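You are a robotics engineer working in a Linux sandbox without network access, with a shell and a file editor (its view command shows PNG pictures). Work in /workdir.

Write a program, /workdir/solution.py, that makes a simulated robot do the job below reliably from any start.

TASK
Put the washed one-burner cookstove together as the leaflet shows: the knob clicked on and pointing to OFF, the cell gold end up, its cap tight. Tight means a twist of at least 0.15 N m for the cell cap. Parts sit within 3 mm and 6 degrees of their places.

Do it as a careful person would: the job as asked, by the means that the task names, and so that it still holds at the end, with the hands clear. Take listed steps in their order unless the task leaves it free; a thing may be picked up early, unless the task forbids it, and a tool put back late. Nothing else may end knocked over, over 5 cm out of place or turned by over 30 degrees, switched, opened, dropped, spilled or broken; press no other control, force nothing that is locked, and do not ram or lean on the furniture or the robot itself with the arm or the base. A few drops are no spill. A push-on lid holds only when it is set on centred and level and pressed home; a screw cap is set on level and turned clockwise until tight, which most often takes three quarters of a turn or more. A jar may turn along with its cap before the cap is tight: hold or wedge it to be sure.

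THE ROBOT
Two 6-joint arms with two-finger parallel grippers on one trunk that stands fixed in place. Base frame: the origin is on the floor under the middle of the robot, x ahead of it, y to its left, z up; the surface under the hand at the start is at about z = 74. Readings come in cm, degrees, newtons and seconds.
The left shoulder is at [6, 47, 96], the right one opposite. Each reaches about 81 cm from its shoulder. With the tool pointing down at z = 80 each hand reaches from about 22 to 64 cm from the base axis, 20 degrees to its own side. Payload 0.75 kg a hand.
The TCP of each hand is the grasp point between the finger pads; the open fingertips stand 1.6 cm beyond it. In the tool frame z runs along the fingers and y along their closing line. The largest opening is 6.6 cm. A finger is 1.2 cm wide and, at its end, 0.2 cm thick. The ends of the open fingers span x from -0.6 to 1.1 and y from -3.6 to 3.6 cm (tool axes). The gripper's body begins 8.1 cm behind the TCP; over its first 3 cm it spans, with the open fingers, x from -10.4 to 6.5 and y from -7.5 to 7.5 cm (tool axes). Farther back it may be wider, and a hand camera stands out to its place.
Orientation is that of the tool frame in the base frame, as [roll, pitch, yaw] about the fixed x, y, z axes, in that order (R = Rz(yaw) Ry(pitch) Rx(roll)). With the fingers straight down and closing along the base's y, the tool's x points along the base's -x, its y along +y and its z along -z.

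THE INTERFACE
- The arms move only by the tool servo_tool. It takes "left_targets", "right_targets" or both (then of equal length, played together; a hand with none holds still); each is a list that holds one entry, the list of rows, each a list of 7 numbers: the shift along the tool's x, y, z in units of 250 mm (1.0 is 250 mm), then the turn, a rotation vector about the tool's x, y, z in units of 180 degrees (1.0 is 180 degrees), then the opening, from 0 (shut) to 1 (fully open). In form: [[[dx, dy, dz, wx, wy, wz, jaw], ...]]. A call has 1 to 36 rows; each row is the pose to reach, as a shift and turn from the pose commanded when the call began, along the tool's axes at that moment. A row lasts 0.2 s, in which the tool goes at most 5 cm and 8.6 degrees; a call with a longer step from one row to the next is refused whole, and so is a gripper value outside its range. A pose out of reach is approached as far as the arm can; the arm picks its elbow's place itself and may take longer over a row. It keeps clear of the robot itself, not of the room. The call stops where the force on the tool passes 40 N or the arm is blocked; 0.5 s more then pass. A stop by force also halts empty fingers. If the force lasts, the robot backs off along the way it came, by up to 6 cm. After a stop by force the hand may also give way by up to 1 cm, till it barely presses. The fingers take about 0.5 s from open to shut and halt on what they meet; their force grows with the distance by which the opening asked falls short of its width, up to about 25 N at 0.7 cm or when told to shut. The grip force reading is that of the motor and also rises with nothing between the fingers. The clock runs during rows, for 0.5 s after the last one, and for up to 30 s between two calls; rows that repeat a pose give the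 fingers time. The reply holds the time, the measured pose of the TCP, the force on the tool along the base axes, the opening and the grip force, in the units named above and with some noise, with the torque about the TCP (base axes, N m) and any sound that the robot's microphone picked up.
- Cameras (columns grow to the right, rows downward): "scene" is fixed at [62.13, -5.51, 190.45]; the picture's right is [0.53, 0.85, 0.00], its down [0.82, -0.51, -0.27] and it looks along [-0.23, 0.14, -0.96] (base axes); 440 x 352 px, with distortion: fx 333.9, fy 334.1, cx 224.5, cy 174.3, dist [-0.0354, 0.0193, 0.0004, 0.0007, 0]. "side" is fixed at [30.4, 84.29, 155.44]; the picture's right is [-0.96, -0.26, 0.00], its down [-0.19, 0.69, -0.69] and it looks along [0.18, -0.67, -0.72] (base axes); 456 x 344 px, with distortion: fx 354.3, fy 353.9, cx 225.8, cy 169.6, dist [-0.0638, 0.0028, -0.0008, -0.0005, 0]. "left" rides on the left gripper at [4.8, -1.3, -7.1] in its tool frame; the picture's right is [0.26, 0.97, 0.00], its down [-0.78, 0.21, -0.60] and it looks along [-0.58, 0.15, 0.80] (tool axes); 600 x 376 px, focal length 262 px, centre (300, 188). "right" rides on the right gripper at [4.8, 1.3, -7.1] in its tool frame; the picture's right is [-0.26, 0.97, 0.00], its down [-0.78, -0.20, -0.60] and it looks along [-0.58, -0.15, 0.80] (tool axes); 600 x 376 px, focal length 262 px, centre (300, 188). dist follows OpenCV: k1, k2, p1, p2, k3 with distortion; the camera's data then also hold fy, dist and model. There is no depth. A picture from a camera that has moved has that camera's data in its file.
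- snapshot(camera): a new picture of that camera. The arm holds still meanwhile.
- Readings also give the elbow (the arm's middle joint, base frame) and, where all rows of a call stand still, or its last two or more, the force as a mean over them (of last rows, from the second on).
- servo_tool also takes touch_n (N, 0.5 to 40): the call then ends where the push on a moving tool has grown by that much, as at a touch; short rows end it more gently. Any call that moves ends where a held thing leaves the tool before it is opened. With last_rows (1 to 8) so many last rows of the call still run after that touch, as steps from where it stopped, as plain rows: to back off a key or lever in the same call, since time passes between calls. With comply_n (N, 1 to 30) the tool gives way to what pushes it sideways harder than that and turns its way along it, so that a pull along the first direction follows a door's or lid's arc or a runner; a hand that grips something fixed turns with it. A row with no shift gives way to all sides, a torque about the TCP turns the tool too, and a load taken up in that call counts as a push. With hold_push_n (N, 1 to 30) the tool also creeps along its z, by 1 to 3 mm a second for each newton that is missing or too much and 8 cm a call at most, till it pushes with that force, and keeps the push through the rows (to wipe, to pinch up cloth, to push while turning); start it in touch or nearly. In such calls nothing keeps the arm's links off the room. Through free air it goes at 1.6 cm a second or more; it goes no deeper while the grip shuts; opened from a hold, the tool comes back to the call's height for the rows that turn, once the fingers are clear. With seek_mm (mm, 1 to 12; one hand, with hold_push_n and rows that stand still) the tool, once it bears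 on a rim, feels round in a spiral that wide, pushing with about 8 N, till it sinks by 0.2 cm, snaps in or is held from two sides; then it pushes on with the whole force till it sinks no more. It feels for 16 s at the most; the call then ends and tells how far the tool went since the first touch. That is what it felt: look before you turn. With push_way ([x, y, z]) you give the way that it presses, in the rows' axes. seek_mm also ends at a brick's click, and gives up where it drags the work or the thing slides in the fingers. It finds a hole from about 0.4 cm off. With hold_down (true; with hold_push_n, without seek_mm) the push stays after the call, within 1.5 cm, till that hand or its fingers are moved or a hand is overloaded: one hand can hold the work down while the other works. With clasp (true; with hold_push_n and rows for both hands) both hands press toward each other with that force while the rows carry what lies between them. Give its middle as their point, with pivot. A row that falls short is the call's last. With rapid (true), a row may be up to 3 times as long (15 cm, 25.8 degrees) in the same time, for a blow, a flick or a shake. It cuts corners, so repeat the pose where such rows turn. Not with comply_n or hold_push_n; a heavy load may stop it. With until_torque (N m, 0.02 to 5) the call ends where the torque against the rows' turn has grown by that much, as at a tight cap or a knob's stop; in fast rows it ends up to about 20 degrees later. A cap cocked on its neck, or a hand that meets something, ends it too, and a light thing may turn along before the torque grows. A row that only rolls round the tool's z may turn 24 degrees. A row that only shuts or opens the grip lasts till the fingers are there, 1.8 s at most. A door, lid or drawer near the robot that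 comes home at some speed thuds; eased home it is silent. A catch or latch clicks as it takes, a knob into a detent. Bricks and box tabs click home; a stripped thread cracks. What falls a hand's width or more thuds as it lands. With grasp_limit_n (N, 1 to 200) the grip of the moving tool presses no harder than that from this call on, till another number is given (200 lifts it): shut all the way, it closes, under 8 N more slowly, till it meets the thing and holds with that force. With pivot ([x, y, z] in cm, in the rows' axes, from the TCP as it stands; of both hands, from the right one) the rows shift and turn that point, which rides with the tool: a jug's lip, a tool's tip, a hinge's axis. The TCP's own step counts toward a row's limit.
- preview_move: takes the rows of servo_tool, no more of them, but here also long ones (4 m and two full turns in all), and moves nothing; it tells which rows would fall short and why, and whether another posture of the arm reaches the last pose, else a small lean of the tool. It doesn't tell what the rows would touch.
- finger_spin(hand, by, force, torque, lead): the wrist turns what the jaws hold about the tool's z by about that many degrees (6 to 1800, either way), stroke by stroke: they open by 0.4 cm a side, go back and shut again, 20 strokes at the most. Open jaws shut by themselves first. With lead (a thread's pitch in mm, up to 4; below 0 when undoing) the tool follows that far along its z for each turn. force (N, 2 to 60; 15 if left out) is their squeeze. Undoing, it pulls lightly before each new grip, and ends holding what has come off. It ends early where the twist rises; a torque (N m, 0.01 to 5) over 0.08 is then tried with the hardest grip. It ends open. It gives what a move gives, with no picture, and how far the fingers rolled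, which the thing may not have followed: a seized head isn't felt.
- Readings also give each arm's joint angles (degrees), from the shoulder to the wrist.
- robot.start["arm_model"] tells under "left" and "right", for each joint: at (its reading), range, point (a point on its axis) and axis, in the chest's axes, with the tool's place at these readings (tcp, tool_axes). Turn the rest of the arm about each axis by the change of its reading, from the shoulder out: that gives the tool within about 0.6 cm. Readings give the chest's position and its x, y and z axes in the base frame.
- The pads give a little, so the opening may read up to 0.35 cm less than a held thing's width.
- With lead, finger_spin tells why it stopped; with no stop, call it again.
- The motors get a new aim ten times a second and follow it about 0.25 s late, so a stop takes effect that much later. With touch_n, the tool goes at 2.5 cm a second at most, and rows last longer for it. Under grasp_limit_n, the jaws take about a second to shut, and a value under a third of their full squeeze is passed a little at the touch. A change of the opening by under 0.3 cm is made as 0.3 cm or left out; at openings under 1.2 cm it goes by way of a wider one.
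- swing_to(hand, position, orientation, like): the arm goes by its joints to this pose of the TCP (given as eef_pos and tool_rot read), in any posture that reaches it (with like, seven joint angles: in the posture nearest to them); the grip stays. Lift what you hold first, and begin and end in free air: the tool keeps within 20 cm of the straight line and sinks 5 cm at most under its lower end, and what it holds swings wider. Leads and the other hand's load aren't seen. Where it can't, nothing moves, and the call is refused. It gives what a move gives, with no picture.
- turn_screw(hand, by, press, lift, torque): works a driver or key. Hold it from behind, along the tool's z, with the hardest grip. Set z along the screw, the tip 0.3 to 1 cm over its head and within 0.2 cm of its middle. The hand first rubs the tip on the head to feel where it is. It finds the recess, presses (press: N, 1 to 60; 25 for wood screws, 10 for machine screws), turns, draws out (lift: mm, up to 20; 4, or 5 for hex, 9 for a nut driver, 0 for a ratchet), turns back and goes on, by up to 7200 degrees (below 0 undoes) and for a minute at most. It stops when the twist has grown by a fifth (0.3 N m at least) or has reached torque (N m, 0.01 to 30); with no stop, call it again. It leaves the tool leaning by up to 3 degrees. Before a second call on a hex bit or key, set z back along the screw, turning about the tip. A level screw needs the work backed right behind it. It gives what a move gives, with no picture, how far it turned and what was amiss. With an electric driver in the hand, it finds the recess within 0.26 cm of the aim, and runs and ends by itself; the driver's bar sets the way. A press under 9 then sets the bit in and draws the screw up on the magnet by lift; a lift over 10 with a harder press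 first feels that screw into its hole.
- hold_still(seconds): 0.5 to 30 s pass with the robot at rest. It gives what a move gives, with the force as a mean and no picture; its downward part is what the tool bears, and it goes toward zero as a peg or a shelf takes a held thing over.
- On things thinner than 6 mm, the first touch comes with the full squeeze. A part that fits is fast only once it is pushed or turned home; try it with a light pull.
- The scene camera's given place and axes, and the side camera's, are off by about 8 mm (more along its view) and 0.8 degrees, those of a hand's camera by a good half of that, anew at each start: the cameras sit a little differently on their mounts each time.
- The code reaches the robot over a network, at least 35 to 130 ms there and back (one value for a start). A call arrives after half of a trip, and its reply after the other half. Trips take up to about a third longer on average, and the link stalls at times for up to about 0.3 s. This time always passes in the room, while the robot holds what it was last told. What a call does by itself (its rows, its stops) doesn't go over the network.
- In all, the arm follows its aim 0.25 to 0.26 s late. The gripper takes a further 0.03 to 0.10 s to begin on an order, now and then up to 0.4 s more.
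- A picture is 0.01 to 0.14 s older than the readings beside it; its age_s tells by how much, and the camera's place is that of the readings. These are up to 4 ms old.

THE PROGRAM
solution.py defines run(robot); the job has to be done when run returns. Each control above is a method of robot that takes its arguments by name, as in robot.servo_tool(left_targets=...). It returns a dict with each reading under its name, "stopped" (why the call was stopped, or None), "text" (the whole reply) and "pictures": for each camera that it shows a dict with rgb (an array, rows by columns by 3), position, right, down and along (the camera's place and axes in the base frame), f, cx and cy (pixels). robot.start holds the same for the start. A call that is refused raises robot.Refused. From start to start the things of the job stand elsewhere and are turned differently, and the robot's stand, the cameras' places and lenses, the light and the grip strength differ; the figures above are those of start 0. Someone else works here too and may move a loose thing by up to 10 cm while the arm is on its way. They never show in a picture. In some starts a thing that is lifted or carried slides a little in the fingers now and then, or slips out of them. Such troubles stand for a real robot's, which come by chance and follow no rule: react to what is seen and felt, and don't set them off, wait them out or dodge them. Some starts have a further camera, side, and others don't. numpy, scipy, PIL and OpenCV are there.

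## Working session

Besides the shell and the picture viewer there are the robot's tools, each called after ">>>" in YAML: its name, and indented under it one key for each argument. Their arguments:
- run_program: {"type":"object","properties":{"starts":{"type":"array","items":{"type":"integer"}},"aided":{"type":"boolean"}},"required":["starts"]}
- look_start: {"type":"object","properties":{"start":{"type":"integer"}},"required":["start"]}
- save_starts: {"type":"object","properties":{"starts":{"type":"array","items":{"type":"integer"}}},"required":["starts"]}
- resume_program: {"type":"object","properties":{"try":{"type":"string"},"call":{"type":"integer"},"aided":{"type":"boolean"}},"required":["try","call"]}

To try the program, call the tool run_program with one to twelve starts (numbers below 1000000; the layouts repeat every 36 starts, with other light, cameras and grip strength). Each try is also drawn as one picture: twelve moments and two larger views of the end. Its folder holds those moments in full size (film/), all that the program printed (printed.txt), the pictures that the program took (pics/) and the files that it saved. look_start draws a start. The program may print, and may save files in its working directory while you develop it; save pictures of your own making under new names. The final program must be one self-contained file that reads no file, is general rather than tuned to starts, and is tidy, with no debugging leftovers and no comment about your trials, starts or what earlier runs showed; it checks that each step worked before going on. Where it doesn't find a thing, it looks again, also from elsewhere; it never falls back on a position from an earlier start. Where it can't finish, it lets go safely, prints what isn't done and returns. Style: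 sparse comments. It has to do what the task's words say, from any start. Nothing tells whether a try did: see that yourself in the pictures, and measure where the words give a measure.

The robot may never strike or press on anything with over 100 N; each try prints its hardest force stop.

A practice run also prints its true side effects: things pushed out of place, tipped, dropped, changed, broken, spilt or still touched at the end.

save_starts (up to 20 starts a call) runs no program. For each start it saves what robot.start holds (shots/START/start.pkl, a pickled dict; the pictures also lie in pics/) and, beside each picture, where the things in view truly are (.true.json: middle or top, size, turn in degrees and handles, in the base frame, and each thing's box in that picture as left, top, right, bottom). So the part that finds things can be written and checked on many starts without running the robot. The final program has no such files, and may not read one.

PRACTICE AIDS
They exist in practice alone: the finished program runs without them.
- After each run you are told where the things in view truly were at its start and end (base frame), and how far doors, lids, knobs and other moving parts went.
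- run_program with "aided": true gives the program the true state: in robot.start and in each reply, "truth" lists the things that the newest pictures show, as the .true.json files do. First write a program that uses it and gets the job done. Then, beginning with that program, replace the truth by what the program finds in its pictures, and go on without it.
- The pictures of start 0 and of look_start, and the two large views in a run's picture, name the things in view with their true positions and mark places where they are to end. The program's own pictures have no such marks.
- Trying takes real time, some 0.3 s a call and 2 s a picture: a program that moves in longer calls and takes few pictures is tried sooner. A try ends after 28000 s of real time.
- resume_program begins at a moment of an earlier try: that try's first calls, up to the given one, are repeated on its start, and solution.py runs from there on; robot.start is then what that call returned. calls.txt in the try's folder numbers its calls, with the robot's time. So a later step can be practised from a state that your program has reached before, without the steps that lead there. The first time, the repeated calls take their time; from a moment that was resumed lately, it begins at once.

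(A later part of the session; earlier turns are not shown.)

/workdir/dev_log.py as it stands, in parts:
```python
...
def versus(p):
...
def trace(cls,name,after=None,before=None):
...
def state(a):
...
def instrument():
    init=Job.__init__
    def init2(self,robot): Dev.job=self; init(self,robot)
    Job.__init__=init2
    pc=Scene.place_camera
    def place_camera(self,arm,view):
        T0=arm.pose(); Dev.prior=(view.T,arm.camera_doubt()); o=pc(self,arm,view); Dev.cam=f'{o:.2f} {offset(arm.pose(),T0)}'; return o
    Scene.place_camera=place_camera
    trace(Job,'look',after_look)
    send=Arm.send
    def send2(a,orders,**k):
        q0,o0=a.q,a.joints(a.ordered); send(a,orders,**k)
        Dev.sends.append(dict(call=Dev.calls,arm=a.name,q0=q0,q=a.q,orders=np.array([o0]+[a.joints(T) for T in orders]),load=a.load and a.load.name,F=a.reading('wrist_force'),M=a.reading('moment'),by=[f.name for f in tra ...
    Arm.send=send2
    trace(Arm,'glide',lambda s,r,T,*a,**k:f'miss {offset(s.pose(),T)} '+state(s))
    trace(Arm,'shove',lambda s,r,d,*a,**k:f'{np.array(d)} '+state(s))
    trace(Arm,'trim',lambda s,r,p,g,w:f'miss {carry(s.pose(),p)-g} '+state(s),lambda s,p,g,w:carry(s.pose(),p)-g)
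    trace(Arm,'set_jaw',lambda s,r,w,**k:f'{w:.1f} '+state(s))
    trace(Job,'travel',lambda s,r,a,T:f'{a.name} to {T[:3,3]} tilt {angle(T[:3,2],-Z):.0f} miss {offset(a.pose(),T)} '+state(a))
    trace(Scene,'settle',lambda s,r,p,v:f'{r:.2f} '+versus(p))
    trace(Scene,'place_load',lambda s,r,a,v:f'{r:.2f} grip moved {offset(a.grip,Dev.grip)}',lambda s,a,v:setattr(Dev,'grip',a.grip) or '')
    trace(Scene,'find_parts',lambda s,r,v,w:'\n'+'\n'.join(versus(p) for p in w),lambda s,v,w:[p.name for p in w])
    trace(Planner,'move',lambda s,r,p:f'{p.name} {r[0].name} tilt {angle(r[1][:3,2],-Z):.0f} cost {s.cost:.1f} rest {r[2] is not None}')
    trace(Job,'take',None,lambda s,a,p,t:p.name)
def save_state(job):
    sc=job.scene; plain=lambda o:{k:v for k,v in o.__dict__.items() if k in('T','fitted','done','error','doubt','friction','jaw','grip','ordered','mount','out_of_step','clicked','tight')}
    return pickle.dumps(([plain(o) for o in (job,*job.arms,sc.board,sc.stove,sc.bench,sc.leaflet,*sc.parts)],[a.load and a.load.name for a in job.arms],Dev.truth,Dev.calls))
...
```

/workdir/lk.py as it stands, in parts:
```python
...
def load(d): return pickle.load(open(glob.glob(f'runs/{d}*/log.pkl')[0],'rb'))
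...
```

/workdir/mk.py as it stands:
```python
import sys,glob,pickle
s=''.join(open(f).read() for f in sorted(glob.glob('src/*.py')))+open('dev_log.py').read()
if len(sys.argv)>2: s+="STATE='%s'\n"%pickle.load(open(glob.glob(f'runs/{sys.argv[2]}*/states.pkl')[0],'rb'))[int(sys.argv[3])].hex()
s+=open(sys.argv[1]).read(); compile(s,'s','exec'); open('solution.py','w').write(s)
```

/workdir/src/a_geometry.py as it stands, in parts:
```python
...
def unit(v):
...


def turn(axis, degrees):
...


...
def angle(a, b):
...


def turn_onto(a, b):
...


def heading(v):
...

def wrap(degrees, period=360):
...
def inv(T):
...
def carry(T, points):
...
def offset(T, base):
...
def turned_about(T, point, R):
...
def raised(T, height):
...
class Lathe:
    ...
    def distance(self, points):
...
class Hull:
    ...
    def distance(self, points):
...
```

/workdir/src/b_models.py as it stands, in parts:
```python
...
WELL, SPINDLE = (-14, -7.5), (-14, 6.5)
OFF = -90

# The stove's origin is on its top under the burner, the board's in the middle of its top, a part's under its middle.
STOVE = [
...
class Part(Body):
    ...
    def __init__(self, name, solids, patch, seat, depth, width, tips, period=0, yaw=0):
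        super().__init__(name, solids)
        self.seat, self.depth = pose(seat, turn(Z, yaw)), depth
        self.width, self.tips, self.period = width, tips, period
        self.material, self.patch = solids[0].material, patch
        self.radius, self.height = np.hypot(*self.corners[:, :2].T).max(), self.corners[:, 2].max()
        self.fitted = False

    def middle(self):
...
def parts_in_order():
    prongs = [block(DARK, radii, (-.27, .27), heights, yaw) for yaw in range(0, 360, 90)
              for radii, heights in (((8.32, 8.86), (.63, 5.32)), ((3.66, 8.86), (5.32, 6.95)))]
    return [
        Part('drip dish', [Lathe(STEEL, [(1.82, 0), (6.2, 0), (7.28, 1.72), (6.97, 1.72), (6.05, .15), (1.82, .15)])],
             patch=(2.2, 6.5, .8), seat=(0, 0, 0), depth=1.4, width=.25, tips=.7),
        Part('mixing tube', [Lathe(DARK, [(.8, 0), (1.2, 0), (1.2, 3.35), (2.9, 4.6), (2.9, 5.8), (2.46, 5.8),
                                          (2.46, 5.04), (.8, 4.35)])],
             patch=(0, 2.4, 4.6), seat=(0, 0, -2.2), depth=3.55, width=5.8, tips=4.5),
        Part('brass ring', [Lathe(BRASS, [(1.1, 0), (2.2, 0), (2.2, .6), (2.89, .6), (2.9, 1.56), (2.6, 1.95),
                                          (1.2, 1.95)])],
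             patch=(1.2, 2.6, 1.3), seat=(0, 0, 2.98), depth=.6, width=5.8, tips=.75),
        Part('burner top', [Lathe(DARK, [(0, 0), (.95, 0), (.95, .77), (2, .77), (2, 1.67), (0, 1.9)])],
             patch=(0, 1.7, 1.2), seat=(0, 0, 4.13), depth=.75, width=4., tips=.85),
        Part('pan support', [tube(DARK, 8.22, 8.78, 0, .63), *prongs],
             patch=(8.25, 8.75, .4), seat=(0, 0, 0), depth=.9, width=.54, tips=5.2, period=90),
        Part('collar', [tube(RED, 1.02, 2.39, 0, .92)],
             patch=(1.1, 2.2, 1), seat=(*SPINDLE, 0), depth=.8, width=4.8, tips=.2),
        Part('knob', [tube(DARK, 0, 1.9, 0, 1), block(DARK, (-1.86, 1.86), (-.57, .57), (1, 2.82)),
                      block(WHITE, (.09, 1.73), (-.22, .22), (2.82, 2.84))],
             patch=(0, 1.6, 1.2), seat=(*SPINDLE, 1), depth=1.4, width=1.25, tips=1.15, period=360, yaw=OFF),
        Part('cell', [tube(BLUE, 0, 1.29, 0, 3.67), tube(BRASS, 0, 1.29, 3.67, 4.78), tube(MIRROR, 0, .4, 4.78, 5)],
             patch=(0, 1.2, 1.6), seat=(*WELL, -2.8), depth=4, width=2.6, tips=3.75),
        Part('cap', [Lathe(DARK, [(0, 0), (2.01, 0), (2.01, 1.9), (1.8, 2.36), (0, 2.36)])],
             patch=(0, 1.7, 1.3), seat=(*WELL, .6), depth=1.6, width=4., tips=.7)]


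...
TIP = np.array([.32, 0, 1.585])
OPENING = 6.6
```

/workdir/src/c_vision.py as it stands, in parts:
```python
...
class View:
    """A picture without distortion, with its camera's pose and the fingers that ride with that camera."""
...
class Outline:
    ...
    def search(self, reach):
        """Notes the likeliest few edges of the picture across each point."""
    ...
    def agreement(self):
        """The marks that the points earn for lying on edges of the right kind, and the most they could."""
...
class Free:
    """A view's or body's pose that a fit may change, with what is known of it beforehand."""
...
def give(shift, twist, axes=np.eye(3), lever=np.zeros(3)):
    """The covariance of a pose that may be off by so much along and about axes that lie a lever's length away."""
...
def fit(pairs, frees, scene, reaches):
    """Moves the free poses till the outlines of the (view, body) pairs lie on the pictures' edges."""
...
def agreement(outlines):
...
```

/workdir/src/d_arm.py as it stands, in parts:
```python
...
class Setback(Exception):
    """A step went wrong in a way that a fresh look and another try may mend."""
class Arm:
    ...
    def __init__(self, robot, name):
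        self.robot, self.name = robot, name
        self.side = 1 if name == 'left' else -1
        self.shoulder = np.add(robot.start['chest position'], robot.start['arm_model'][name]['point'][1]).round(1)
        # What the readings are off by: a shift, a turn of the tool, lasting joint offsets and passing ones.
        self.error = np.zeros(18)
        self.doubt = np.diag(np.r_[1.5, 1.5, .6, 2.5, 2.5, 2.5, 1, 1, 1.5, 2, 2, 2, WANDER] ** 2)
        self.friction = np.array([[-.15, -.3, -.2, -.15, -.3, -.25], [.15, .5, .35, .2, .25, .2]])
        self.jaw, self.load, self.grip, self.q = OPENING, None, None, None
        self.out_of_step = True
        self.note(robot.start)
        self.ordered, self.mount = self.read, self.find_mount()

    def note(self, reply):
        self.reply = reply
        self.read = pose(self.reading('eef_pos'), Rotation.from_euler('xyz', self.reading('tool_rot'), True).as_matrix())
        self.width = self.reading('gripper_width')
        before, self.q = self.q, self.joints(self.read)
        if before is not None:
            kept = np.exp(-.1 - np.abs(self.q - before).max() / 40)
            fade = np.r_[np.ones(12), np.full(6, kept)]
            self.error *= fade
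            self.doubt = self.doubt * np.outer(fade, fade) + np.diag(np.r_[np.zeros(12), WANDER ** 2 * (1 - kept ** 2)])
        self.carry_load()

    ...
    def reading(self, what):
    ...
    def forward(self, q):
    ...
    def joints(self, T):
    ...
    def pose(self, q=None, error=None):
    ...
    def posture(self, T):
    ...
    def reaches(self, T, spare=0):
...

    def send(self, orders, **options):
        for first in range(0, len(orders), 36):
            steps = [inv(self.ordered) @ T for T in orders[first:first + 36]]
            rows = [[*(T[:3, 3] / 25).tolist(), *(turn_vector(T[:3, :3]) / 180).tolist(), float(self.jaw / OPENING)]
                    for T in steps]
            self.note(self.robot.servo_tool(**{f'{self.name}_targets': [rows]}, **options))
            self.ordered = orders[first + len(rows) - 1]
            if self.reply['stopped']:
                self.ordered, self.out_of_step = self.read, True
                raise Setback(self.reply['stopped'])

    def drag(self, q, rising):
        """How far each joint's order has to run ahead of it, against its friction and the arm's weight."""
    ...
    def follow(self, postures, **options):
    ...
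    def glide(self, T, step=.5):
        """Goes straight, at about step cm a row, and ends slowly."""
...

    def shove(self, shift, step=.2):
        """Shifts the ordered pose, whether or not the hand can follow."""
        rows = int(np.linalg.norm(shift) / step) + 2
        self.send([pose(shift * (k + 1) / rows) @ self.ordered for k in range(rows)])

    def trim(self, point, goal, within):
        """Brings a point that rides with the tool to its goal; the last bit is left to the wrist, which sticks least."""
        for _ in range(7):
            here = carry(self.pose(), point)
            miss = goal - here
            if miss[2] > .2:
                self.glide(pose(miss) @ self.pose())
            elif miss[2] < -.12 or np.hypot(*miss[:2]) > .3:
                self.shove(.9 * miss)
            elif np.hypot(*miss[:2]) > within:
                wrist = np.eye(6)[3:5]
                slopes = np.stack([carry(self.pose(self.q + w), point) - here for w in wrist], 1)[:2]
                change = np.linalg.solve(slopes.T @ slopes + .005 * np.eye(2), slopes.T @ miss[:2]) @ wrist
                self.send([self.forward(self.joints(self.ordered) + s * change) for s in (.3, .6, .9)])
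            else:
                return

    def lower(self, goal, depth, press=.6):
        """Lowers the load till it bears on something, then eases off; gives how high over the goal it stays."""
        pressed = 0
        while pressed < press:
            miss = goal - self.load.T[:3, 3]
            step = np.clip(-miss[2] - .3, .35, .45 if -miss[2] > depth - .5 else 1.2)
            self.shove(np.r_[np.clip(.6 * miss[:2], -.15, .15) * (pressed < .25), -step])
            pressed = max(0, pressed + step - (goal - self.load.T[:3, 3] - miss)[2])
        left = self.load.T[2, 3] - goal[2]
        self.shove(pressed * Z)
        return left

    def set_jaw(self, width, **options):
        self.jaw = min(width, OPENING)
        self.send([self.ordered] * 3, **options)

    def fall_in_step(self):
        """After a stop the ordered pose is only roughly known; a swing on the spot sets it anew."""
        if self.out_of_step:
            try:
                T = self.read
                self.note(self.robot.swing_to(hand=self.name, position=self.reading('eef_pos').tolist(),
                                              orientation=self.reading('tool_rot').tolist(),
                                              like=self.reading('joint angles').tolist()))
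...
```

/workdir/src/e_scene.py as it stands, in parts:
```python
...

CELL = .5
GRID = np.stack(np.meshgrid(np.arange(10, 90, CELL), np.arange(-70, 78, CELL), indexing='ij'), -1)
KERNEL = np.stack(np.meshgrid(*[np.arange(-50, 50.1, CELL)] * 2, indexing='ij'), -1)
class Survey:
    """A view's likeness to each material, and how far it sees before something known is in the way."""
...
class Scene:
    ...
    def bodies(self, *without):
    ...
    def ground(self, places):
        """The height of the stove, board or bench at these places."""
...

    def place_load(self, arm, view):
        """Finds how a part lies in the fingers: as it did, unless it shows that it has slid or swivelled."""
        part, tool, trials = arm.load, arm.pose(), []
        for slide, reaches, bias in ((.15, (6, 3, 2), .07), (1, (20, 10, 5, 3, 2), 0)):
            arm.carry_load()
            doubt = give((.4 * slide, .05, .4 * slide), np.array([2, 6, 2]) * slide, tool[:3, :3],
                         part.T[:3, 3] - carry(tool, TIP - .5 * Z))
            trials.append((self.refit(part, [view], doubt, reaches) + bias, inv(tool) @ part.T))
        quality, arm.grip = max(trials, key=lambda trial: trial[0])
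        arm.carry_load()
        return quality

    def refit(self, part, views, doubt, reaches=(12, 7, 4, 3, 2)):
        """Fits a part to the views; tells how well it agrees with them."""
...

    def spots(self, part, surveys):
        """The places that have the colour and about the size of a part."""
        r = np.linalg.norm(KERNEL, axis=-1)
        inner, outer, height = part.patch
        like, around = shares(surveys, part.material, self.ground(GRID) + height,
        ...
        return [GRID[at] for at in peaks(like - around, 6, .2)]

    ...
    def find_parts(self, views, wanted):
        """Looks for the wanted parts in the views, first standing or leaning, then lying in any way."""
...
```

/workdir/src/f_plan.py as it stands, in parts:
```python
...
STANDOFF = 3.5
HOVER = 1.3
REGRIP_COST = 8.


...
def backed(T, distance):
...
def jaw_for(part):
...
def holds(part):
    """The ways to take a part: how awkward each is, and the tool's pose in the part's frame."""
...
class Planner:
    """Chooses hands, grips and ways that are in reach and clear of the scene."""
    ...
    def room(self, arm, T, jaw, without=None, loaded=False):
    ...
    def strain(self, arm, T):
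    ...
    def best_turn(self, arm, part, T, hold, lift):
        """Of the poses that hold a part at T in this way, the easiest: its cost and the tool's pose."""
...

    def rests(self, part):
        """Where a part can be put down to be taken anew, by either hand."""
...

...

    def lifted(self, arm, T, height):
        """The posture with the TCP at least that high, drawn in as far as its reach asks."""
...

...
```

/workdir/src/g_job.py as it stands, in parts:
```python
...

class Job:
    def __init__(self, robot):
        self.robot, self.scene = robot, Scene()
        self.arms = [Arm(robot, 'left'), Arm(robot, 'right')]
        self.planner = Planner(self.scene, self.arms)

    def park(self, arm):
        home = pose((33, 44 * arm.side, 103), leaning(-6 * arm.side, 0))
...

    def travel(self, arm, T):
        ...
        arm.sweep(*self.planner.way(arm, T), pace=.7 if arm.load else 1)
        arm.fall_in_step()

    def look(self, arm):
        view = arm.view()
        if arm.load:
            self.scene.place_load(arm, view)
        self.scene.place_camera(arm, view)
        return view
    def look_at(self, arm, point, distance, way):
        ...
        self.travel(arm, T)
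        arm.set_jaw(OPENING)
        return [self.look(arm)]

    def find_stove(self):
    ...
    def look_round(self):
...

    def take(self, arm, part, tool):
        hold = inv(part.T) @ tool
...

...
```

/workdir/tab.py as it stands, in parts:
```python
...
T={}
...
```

```bash
cd /workdir
python3 - <<'E'
s=open('src/b_models.py').read()
s=s.replace("seat=(*SPINDLE, 1), depth=1.4","seat=(*SPINDLE, 1.1), depth=1.25").replace("seat=(*WELL, .6), depth=1.6","seat=(*WELL, .8), depth=1.4").replace("width=4., tips=.7)]","width=4., tips=.6)]")
s=s.replace("OFF = -90\n","OFF = -90\nSNAP_DEPTH, THREAD_PITCH = .2, .3\n")
open('src/b_models.py','w').write(s)

s=open('src/d_arm.py').read()
a=s.index("    def shove"); b=s.index("    def set_jaw")
s=s[:a]+'''    def trim(self, point, goal, within):
        """Brings a point that rides with the tool to its goal; the last bit is left to the wrist, which sticks least."""
        for _ in range(6):
            here = carry(self.pose(), point)
            miss = goal - here
            if abs(miss[2]) > .2 or np.hypot(*miss[:2]) > .35:
                self.glide(pose(miss) @ self.pose())
            elif np.hypot(*miss[:2]) > within:
                wrist = np.eye(6)[3:5]
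                slopes = np.stack([carry(self.pose(self.q + w), point) - here for w in wrist], 1)[:2]
                change = np.linalg.solve(slopes.T @ slopes + .005 * np.eye(2), slopes.T @ miss[:2]) @ wrist
                order = self.joints(self.ordered)
                slack = self.q + self.drag(self.q, change > 0) - order
                change += slack * (slack * change > 0) * (abs(change) > .1)
                self.send([self.forward(order + s * change) for s in (.4, .7, .9)])
            else:
                return

    def lower(self, goal):
        """Lowers the load toward a pose till it bears on something; gives how high over that pose it stays."""
        height, stalls = self.load.T[2, 3] - goal[2, 3], 0
        while stalls < (2 if height > .3 else 1) and height > -.6:
            step = np.clip(height + .3, .5, .7) + .2 * stalls
            self.glide(raised(goal, height - step) @ inv(self.grip), step=.25)
            before, height = height, self.load.T[2, 3] - goal[2, 3]
            stalls = stalls + 1 if before - height < step - .35 else 0
        self.relax()
        return height

    def press(self, depth):
        """Lowers the ordered pose, whether or not the hand can follow: about 10 N for each cm."""
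        self.send([raised(self.ordered, -depth * s) for s in (1 / 3, 2 / 3, 1)])

    def relax(self):
        """Orders the pose in which the hand stays where it is and pushes nothing."""
        order, rest = self.joints(self.ordered), self.q + (self.drag(self.q, True) + self.drag(self.q, False)) / 2
        self.send([self.forward(q) for q in np.linspace(order, rest, 4)[1:]])

    def twist(self, centre, degrees):
        """Turns clockwise about a vertical axis, bearing down lightly; gives the torque that is left then (N m)."""
        start = self.pose()
        self.follow([self.posture(raised(turned_about(start, centre, turn(Z, -degrees * s)), -.2 * s))
                     for s in np.linspace(0, 1, int(abs(degrees) / 7) + 2)[1:]])
        return -self.reading('moment') @ self.read[:3, 2]

'''+s[b:]
open('src/d_arm.py','w').write(s)

s=open('src/e_scene.py').read()
a=s.index("    def place_load"); b=s.index("    def spots")
s=s[:a]+'''    def refit(self, part, views, doubt, reaches):
        """Fits a part to the views; tells how well it agrees with them."""
        return agreement(fit([(view, part) for view in views], [Free(part, doubt)], self.bodies(), reaches))

    def confirm(self, part, view, expected, doubt, wide):
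        """Takes a part to be near its expected pose, unless a wider search from where it was does clearly better."""
        trials = []
        for part.T, spread, reaches, favour in ((expected, doubt, (10, 5, 3, 2), .08), (expected, wide, (10, 5, 3, 2), 0),
                                                (part.T, wide, (24, 14, 8, 5, 3, 2), 0)):
            quality = self.refit(part, [view], spread, reaches)
            trials.append((quality + favour, quality, part.T))
        _, quality, part.T = max(trials, key=lambda trial: trial[0])
        return quality

    def place_load(self, arm, view):
        """Finds how a part lies in the fingers, between which it can slide and swivel."""
        part, tool = arm.load, arm.pose()
        lever = part.T[:3, 3] - carry(tool, TIP - .5 * Z)
        quality = self.confirm(part, view, part.T, give(.05, (.4, .8, .4), tool[:3, :3], lever),
                               give((.4, .05, .4), (3, 8, 3), tool[:3, :3], lever))
        arm.grip = inv(tool) @ part.T
        return quality

    def settle(self, part, view):
        """Fits a loose part, which stands square if it seems to stand nearly so."""
        square = angle(part.T[:3, 2], Z) < 8
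        expected = turned_about(part.T, part.middle(), turn_onto(part.T[:3, 2], Z)) if square else part.T
        lever = part.T[:3, 3] - part.middle()
        return self.confirm(part, view, expected, give((.3, .3, .1), (.1, .1, 5) if square else 2, lever=lever),
                            give(.5, 8, lever=lever))

    def check_seat(self, part, view):
        """Finds out whether a part that was put on its seat sits there; tells how well it is seen."""
        seat = self.seat(part)
        spin = heading((inv(seat) @ part.T)[:3, 0])
        quality = self.confirm(part, view, seat @ pose(R=turn(Z, spin)), give((.2, .2, .01), (.05, .05, 3)),
                               give(.4, 25 / part.radius, lever=part.T[:3, 3] - part.middle()))
        off = inv(seat) @ part.T
        shift = carry(off, Z * part.height / 2) - Z * part.height / 2
        part.fitted = (quality > SEEN and np.hypot(*shift[:2]) < .24 and shift[2] < .3 and angle(off[:3, 2], Z) < 5
                       and (not part.period or abs(wrap(heading(off[:3, 0]), part.period)) < 4))
        if part.fitted:
            part.T = seat @ pose(shift * (1, 1, 0), turn(Z, heading(off[:3, 0])))
        return quality

'''+s[b:]
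s=s.replace("CELL = .5\n","SEEN = .38\nCELL = .5\n")
open('src/e_scene.py','w').write(s)

s=open('src/f_plan.py').read()
a=s.index("    def rests"); b=s.index("    def lifted")
s=s[:a]+'''    def landing(self, arm, part, goal, hold, depth):
        """How the arm best sets a held part on a goal: the cost and the part's pose. The dish may land edge first."""
        out = unit(hold[:3, 2] * (1, 1, 0))
        for tilt in (0, 4, 7, 10, 12) if part.name == 'drip dish' else (0,):
            tipped = turned_about(hold, -6.2 * out, turn(np.cross(out, Z), tilt))
            cost, tool = self.best_turn(arm, part, raised(goal, SHORT), tipped, depth + HOVER - SHORT)
            if tool is not None:
                return cost, raised(tool, -SHORT) @ inv(hold)
        return np.inf, None

    def rests(self, part):
        """Where a part can be put down to be taken anew, by either hand, and how deep it goes in there."""
        if part.name == 'drip dish':
            return []
        if part.name == 'pan support':
            return [(self.scene.seat(part) @ pose(R=turn(Z, yaw)), part.depth) for yaw in (30, 45, 60)]
        yaws = (OFF, OFF - 40, OFF + 40) if part.period else (0,)
        poses = [self.scene.stove.T @ pose((-14.8, y, 0), turn(Z, yaw)) for y in (-2.2, 1) for yaw in yaws]
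        others = self.scene.bodies(part, self.scene.stove)
        return [(T, 0) for T in poses if all(b.distance(carry(T, part.corners)).min() > .6 for b in others)]

    def move(self, part):
        """The next move of a part: the arm, the tool's pose to take it, and its rest, or None for its seat."""
        ways = [(arm, hold) for arm in self.arms for _, hold in holds(part)]
        awkward = np.array([cost for _ in self.arms for cost, _ in holds(part)])
        taking = [self.best_turn(arm, part, part.T, hold, part.lift) for arm, hold in ways]
        take = awkward + [cost for cost, _ in taking]
        put = np.array([self.landing(arm, part, self.scene.seat(part), hold, part.depth)[0] for arm, hold in ways])
        options = [((take + put).min(), (take + put).argmin(), None)]
        if options[0][0] > REGRIP_COST:
            for rest, depth in self.rests(part):
                there = np.array([self.best_turn(arm, part, rest, hold, depth + HOVER)[0] if useful else np.inf
                                  for (arm, hold), useful in zip(ways, np.isfinite(np.minimum(take, put)))])
                options.append(((take + there).min() + (there + awkward + put).min() + REGRIP_COST,
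                                (take + there).argmin(), (rest, depth)))
        cost, k, rest = min(options, key=lambda option: option[0])
        self.cost = cost
        if np.isinf(cost):
            raise Setback('no grip in reach takes it to its seat')
        return ways[k][0], taking[k][1], rest

    def upright_grip(self, part):
        """The arm and the tool's pose that take a part most nearly from above."""
        options = [(4 * awkward + cost, arm, tool) for arm in self.arms for awkward, hold in holds(part)
                   for cost, tool in [self.best_turn(arm, part, part.T, hold, 0)]]
        cost, arm, tool = min(options, key=lambda option: option[0])
        if np.isinf(cost):
            raise Setback('it is out of reach')
        return arm, tool

    def stroke(self, part):
        """The arm and the tool's pose from which a part can be turned far clockwise, and by how many degrees."""
        options = []
        for arm, (awkward, hold) in itertools.product(self.arms, holds(part)[:5]):
            tools = [part.T @ pose(R=turn(Z, -spin)) @ hold for spin in range(0, 360, 10)]
            strains = [max(self.strain(arm, T), self.strain(arm, backed(T, STANDOFF))) for T in tools]
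            free = [np.isfinite(strain) and self.room(arm, T, jaw_for(part), part) > 0 for T, strain in zip(tools, strains)]
            for first in range(36):
                span = 10 * ((free[first:] + free[:first] + [False]).index(False) - 1)
                options.append((span - 60 * awkward - 10 * min(strains), arm, tools[first], span))
        _, arm, tool, span = max(options, key=lambda option: option[0])
        if span < 30:
            raise Setback('it is out of reach')
        return arm, tool, span

'''+s[b:]
s=s.replace("HOVER = 1.3\n","HOVER = 1.3\nSHORT = .35\n")
open('src/f_plan.py','w').write(s)
s=open('src/b_models.py').read()
s=s.replace("self.seat, self.depth = pose(seat, turn(Z, yaw)), depth","self.seat, self.depth, self.lift = pose(seat, turn(Z, yaw)), depth, min(depth, 2.2) + 1")
open('src/b_models.py','w').write(s)

s=open('src/g_job.py').read()
s=s[:s.index("    def take(")]+'''    def search(self, part, last):
        """Looks for a part where it was last, then wherever the scene camera shows its like, then all round."""
        scene, views = self.scene, []

        def found_near(place):
            point = np.r_[place, scene.ground(place) + 1]
            for arm in sorted(self.arms, key=lambda arm: np.linalg.norm(point - arm.shoulder)):
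                way = heading(point - arm.shoulder)
                new = self.look_at(arm, point, 15, way - 35) + self.look_at(arm, point, 15, way + 35)
                if new:
                    views.extend(new)
                    scene.find_parts(views, [part])
                    break
            return part.T is not None

        if last is not None and found_near(last[:2]):
            return
        for arm in self.arms:
            self.park(arm)
        if any(found_near(place) for place in scene.spots(part, [Survey(self.overview(), scene.bodies())])[:3]):
            return
        scene.find_parts(views + self.look_round(), [part])
        if part.T is None:
            raise Setback('it is nowhere to be seen')

    def grasp(self, arm, part, tool):
        hold = inv(part.T) @ tool
        arm.jaw = min(jaw_for(part) + .6, OPENING)
        self.travel(arm, backed(tool, STANDOFF))
        view = self.look(arm)
        if not part.fitted:
            before = part.T
            if self.scene.settle(part, view) < SEEN:
                part.T = before
                raise Lost('it is not where it was seen')
            if self.planner.room(arm, part.T @ hold, jaw_for(part), part) < -.2 or not arm.reaches(part.T @ hold, -6):
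                raise Setback('it needs another grip')
        tool, arm.jaw = part.T @ hold, jaw_for(part)
        for gap, within in ((1.9, .12), (0, .18)):
            arm.glide(backed(tool, gap))
            arm.trim(TIP, carry(backed(tool, gap), TIP), within)
        if np.linalg.norm(carry(arm.pose(), TIP) - carry(tool, TIP)) > .5:
            raise Lost('the fingers met something on their way')
        arm.set_jaw(0)
        if not arm.holds(part):
            raise Lost('the fingers did not close on it')

    def take(self, arm, part, tool):
        across = (inv(tool) @ part.T)[1, 3]
        self.grasp(arm, part, tool)
        part.fitted = False
        arm.load, arm.grip = part, inv(arm.pose()) @ part.T
        arm.grip[1, 3] = across
        arm.glide(raised(arm.pose(), part.lift), step=.6)
        self.look(arm)

    def put(self, arm, rest):
        """Sets the load on a rest or, with none, on its seat; where it catches on the rim, it tries a little aside."""
        scene, part = self.scene, arm.load
        seat = scene.seat(part), part.depth
        for target in (rest or seat, *self.planner.rests(part)):
            _, goal = self.planner.landing(arm, part, target[0], inv(arm.grip), target[1])
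            if goal is not None:
                break
        else:
            raise Setback('it lies badly in the fingers')
        on_stove, depth = inv(scene.stove.T) @ goal, target[1]
        self.travel(arm, raised(goal, depth + HOVER) @ inv(arm.grip))
        self.look(arm)
        for aside in ASIDE:
            arm.glide(raised(scene.stove.T @ pose(aside) @ on_stove, depth + .35) @ inv(arm.grip), step=.3)
            self.look(arm)
            goal = scene.stove.T @ pose(aside) @ on_stove
            if np.linalg.norm(offset(goal, part.T)[3:]) > 2.5:
                arm.glide(raised(goal, depth + .35) @ inv(arm.grip), step=.3)
            arm.trim(arm.grip[:3, 3], goal[:3, 3] + (depth + .3) * Z, .06 if depth else .3)
            if arm.lower(goal) < max(.45, depth - 1):
                break
        else:
            raise Setback('it does not go into its seat')
        self.let_go(arm, part)
        view = self.look(arm)
        if (scene.check_seat(part, view) if target is seat else scene.settle(part, view)) < SEEN:
            raise Lost('it did not stay where it was put')

    def let_go(self, arm, part):
        arm.load = None
        arm.set_jaw(max(jaw_for(part), arm.width))
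        arm.glide(backed(arm.pose(), STANDOFF), step=.6)

    def fit_part(self, part):
        if part.T is None:
            self.search(part, self.last_seen.get(part))
        arm, rest = next((arm for arm in self.arms if arm.load), None), None
        if arm is None:
            arm, tool, rest = self.planner.move(part)
            self.take(arm, part, tool)
        self.put(arm, rest)

    def click_on(self, knob):
        """Presses the knob, harder step by step, till it is heard to snap on."""
        arm, tool = self.planner.upright_grip(knob)
        self.grasp(arm, knob, tool)
        seat = self.scene.seat(knob)
        arm.glide(raised(turned_about(arm.pose(), seat[:3, 3], turn_onto(knob.T[:3, 0], seat[:3, 0])), -.4))
        for depth in (.7, .6, .5, .5, .5, .5, .5):
            if not arm.heard_snap:
                arm.press(depth)
        arm.relax()
        self.let_go(arm, knob)

    def tighten(self, cap):
        """One stroke of screwing the cap down; tells whether it ended with the cap tight."""
        arm, tool, span = self.planner.stroke(cap)
        self.grasp(arm, cap, tool)
        width, grown = arm.width, 0
        while span > 0 and grown < TIGHT and arm.width > width - .25:
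            step = min(span, 5 if self.twists and self.twists[-1] - np.median(self.twists[:12]) > .1 else 20)
            self.twists.append(arm.twist(cap.T[:3, 3], step))
            grown, span = self.twists[-1] - np.median(self.twists[:12]), span - step
            cap.T = raised(cap.T, -THREAD_PITCH * step / 360)
        arm.relax()
        self.let_go(arm, cap)
        return grown >= TIGHT

    def recover(self, part, lost):
        """Gets the hands clear after a setback, with the part if it is still held."""
        for arm in self.arms:
            if arm.load and not arm.holds(part):
                arm.load, lost = None, True
            if arm.pose()[2, 3] < 95:
                if arm.load:
                    arm.glide(raised(arm.pose(), part.lift))
                else:
                    self.let_go(arm, part)
            arm.fall_in_step()
        if lost and part.T is not None and not part.fitted:
            self.last_seen[part], part.T = part.middle(), None

    def finish(self, part):
        """Works on one part till it is on the stove as it should be, or the tries are spent."""
        setback = None
        for arm in self.arms:
            arm.heard_snap = False
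        for _ in range(16):
            try:
                if setback:
                    setback, lost = None, isinstance(setback, Lost)
                    self.recover(part, lost)
                if not part.fitted:
                    self.fit_part(part)
                elif part.name == 'knob' and not any(arm.heard_snap for arm in self.arms):
                    self.click_on(part)
                elif part.name != 'cap' or self.tighten(part):
                    return True
            except Setback as why:
                print(f'{part.name}: {why}')
                setback = why
        return False

    def assemble(self):
        self.find_stove()
        self.scene.find_parts(self.look_round(), self.scene.parts)
        for part in self.scene.parts:
            if not self.finish(part):
                break
        for arm in self.arms:
            self.park(arm)


def run(robot):
    Job(robot).assemble()
'''
s=s.replace("""        self.planner = Planner(self.scene, self.arms)
""","""        self.planner = Planner(self.scene, self.arms)
        self.last_seen, self.twists = {}, []
""").replace("""        arm.fall_in_step()

    def look(self""","""        arm.fall_in_step()
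        arm.set_jaw(arm.jaw)

    def overview(self):
        return View(self.robot.snapshot(camera='scene')['pictures']['scene'])

    def look(self""").replace("""        arm.set_jaw(OPENING)
        return [self.look""","""        return [self.look""")
s=s.replace("""

class Job:""","""ASIDE = [0 * Z, 0 * Z, *(turn(Z, way) @ X * (.11 + way / 6000) for way in range(0, 720, 100))]
TIGHT = .28


class Lost(Setback):
    \"\"\"A part is not where it was thought to be.\"\"\"


class Job:""")
open('src/g_job.py','w').write(s)
s=open('src/d_arm.py').read()
s=s.replace("        self.out_of_step = True\n        self.note","        self.out_of_step, self.heard_snap = True, False\n        self.note")
s=s.replace("""        self.width = self.reading('gripper_width')
""","""        self.width = self.reading('gripper_width')
        self.heard_snap |= any(sound in str(reply.get('heard')) for sound in ('snap', 'click'))
""").replace("""    def send(self""","""    def holds(self, part):
        return self.jaw == 0 and max(part.width - .5, .08) < self.width < part.width + .35

    def send(self""")
open('src/d_arm.py','w').write(s)
s=open('dev_log.py').read()
s=s.replace("    trace(Arm,'shove',lambda s,r,d,*a,**k:f'{np.array(d)} '+state(s))\n","""    trace(Arm,'press',lambda s,r,d:f'{d} '+state(s))
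    trace(Arm,'relax',lambda s,r:state(s))
    trace(Arm,'twist',lambda s,r,c,d:f'{d} q7 {s.q[5]:.0f} M {r:.2f} '+state(s)+f' tip {carry(s.pose(),TIP)-c}')
    trace(Arm,'lower',lambda s,r,g:f'left {r:.2f}',lambda s,g:'')
    trace(Scene,'check_seat',lambda s,r,p,v:f'{r:.2f} fitted {p.fitted} '+versus(p))
    trace(Planner,'stroke',lambda s,r,p:f'{r[0].name} tilt {angle(r[1][:3,2],-Z):.0f} span {r[2]}')
    trace(Job,'search',None,lambda s,p,l:p.name)
    trace(Job,'recover',None,lambda s,p,l:f'{p.name} {l}')
    trace(Job,'finish',lambda s,r,p:f'{p.name} {r}')
""").replace("trace(Job,'take',None","trace(Job,'grasp',None").replace("'clicked','tight'","'twists','heard_snap'")
open('dev_log.py','w').write(s)
E
python3 h6.py 27 0 19 8 7 25 1 4 6 11 16 20; python3 h5.py n runs/014_start14 runs/014_start5
```

```text
27 [45.0, 3.0] dish:r33(1) tube:l18(1) ring:l18(2)  top:l20(2) port:l12(1) llar:r18(1) knob:r20(2) cell:r0(0) cap:r0(0) 3
0 [45.0, 8.0] dish:r33(1) tube:l6(0) ring:l6(0)  top:l6(1) port:l0(0) llar:r30(4) knob:r30(8) cell:r0(0) cap:r0(0) 3
runs/014_start14 16
   drip dish (array([-0.02, -0.03,  0.13]), 1, 0, '') [[0.81, 0.81, 0.8]]
   mixing tube (array([-0.03,  0.13, -0.  ]), 0, 0, '') [[0.66, 0.23, 0.23], [0.66, 0.25, 0.23]]
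   brass ring (array([-0.04,  0.01, -0.01]), 0, 0, '') [[0.72, 0.27]]
   burner top (array([0.07, 0.01, 0.03]), 13, 12, '') [[0.65, 0.64, 0.39], [0.67, 0.47, 0.46]]
   pan support (array([ 0.04, -0.03,  0.03]), 0, 0, 0) [[0.82, 0.2, 0.2]]
   collar (array([-0.12,  0.04,  0.12]), 1, 0, '') [[0.72]]
   knob (array([-0.08, -0.06,  0.14]), 24, 24, 1) [[0.44, 0.38, 0.36], [0.67, 0.39, 0.32]]
   cell (array([-0.06, -0.1 , -0.  ]), 91, 90, '') [[0.29], [0.36], [0.79]]
   cap (array([-0.13, -0.07,  0.09]), 3, 0, '') [[0.75, 0.63, 0.42]]
runs/014_start5 9
   drip dish (array([-0.02, -0.02,  0.15]), 0, 0, '') [[0.93, 0.92, 0.53]]
   mixing tube (array([-0.05, -0.02,  0.03]), 0, 0, '') [[0.88, 0.18, 0.18]]
   brass ring (array([-0.07,  0.04,  0.11]), 0, 0, '') [[0.84]]
   burner top (array([-0.02,  0.11,  0.11]), 49, 49, '') [[0.62, 0.59, 0.48], [0.78, 0.61, 0.41]]
   pan support (array([0.02, 0.02, 0.06]), 0, 0, 0) [[0.91, 0.22, 0.18]]
   collar (array([-0.07, -0.03,  0.01]), 0, 0, '') [[0.76]]
   knob (array([-0.11, -0.05,  0.11]), 0, 0, -1) [[0.88, 0.35, 0.35]]
   cell (array([-0.07, -0.04,  0.06]), 0, 0, '') [[0.74]]
   cap (array([-0.07, -0.01,  0.06]), 18, 19, '') [[0.71, 0.52, 0.51]]Traceback (most recent call last):
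  File "/workdir/h6.py", line 15, in <module>
    try: arm,tool,rest=job.planner.move(p)
                       ~~~~~~~~~~~~~~~~^^^
  File "src/f_plan.py", line 123, in move
    taking = [self.best_turn(arm, part, part.T, hold, part.lift) for arm, hold in ways]
              ~~~~~~~~~~~~~~^^^^^^^^^^^^^^^^^^^^^^^^^^^^^^^^^^^^
  File "src/f_plan.py", line 83, in best_turn
    tool = T @ pose(R=turn(Z, spin)) @ hold
           ~~^~~~~~~~~~~~~~~~~~~~~~~
ValueError: setting an array element with a sequence. The requested array has an inhomogeneous shape after 1 dimensions. The detected shape was (2,) + inhomogeneous part.
```

```bash
cd /workdir && ls && wc -l src/*.py
```

```text
P.json
an1.py
ba.py
dev0.py
dev_a.py
dev_b.py
dev_log.py
dev_survey.py
dv.py
fing.py
fr.py
geo.py
h1.py
h2.py
h3.py
h4.py
h5.py
h6.py
kin.py
lib0.py
lk.py
lz.py
mk.py
mont.py
mounts.pkl
par.py
pics
runs
shots
solution.py
src
start0
t1.py
t2.py
t3.py
tab.py
v
wba.pkl
wba.py
wba2.pkl
wba2.py
wba3.pkl
wba3.py
  210 src/a_geometry.py
   98 src/b_models.py
  177 src/c_vision.py
  224 src/d_arm.py
  232 src/e_scene.py
  195 src/f_plan.py
  238 src/g_job.py
 1374 total
```

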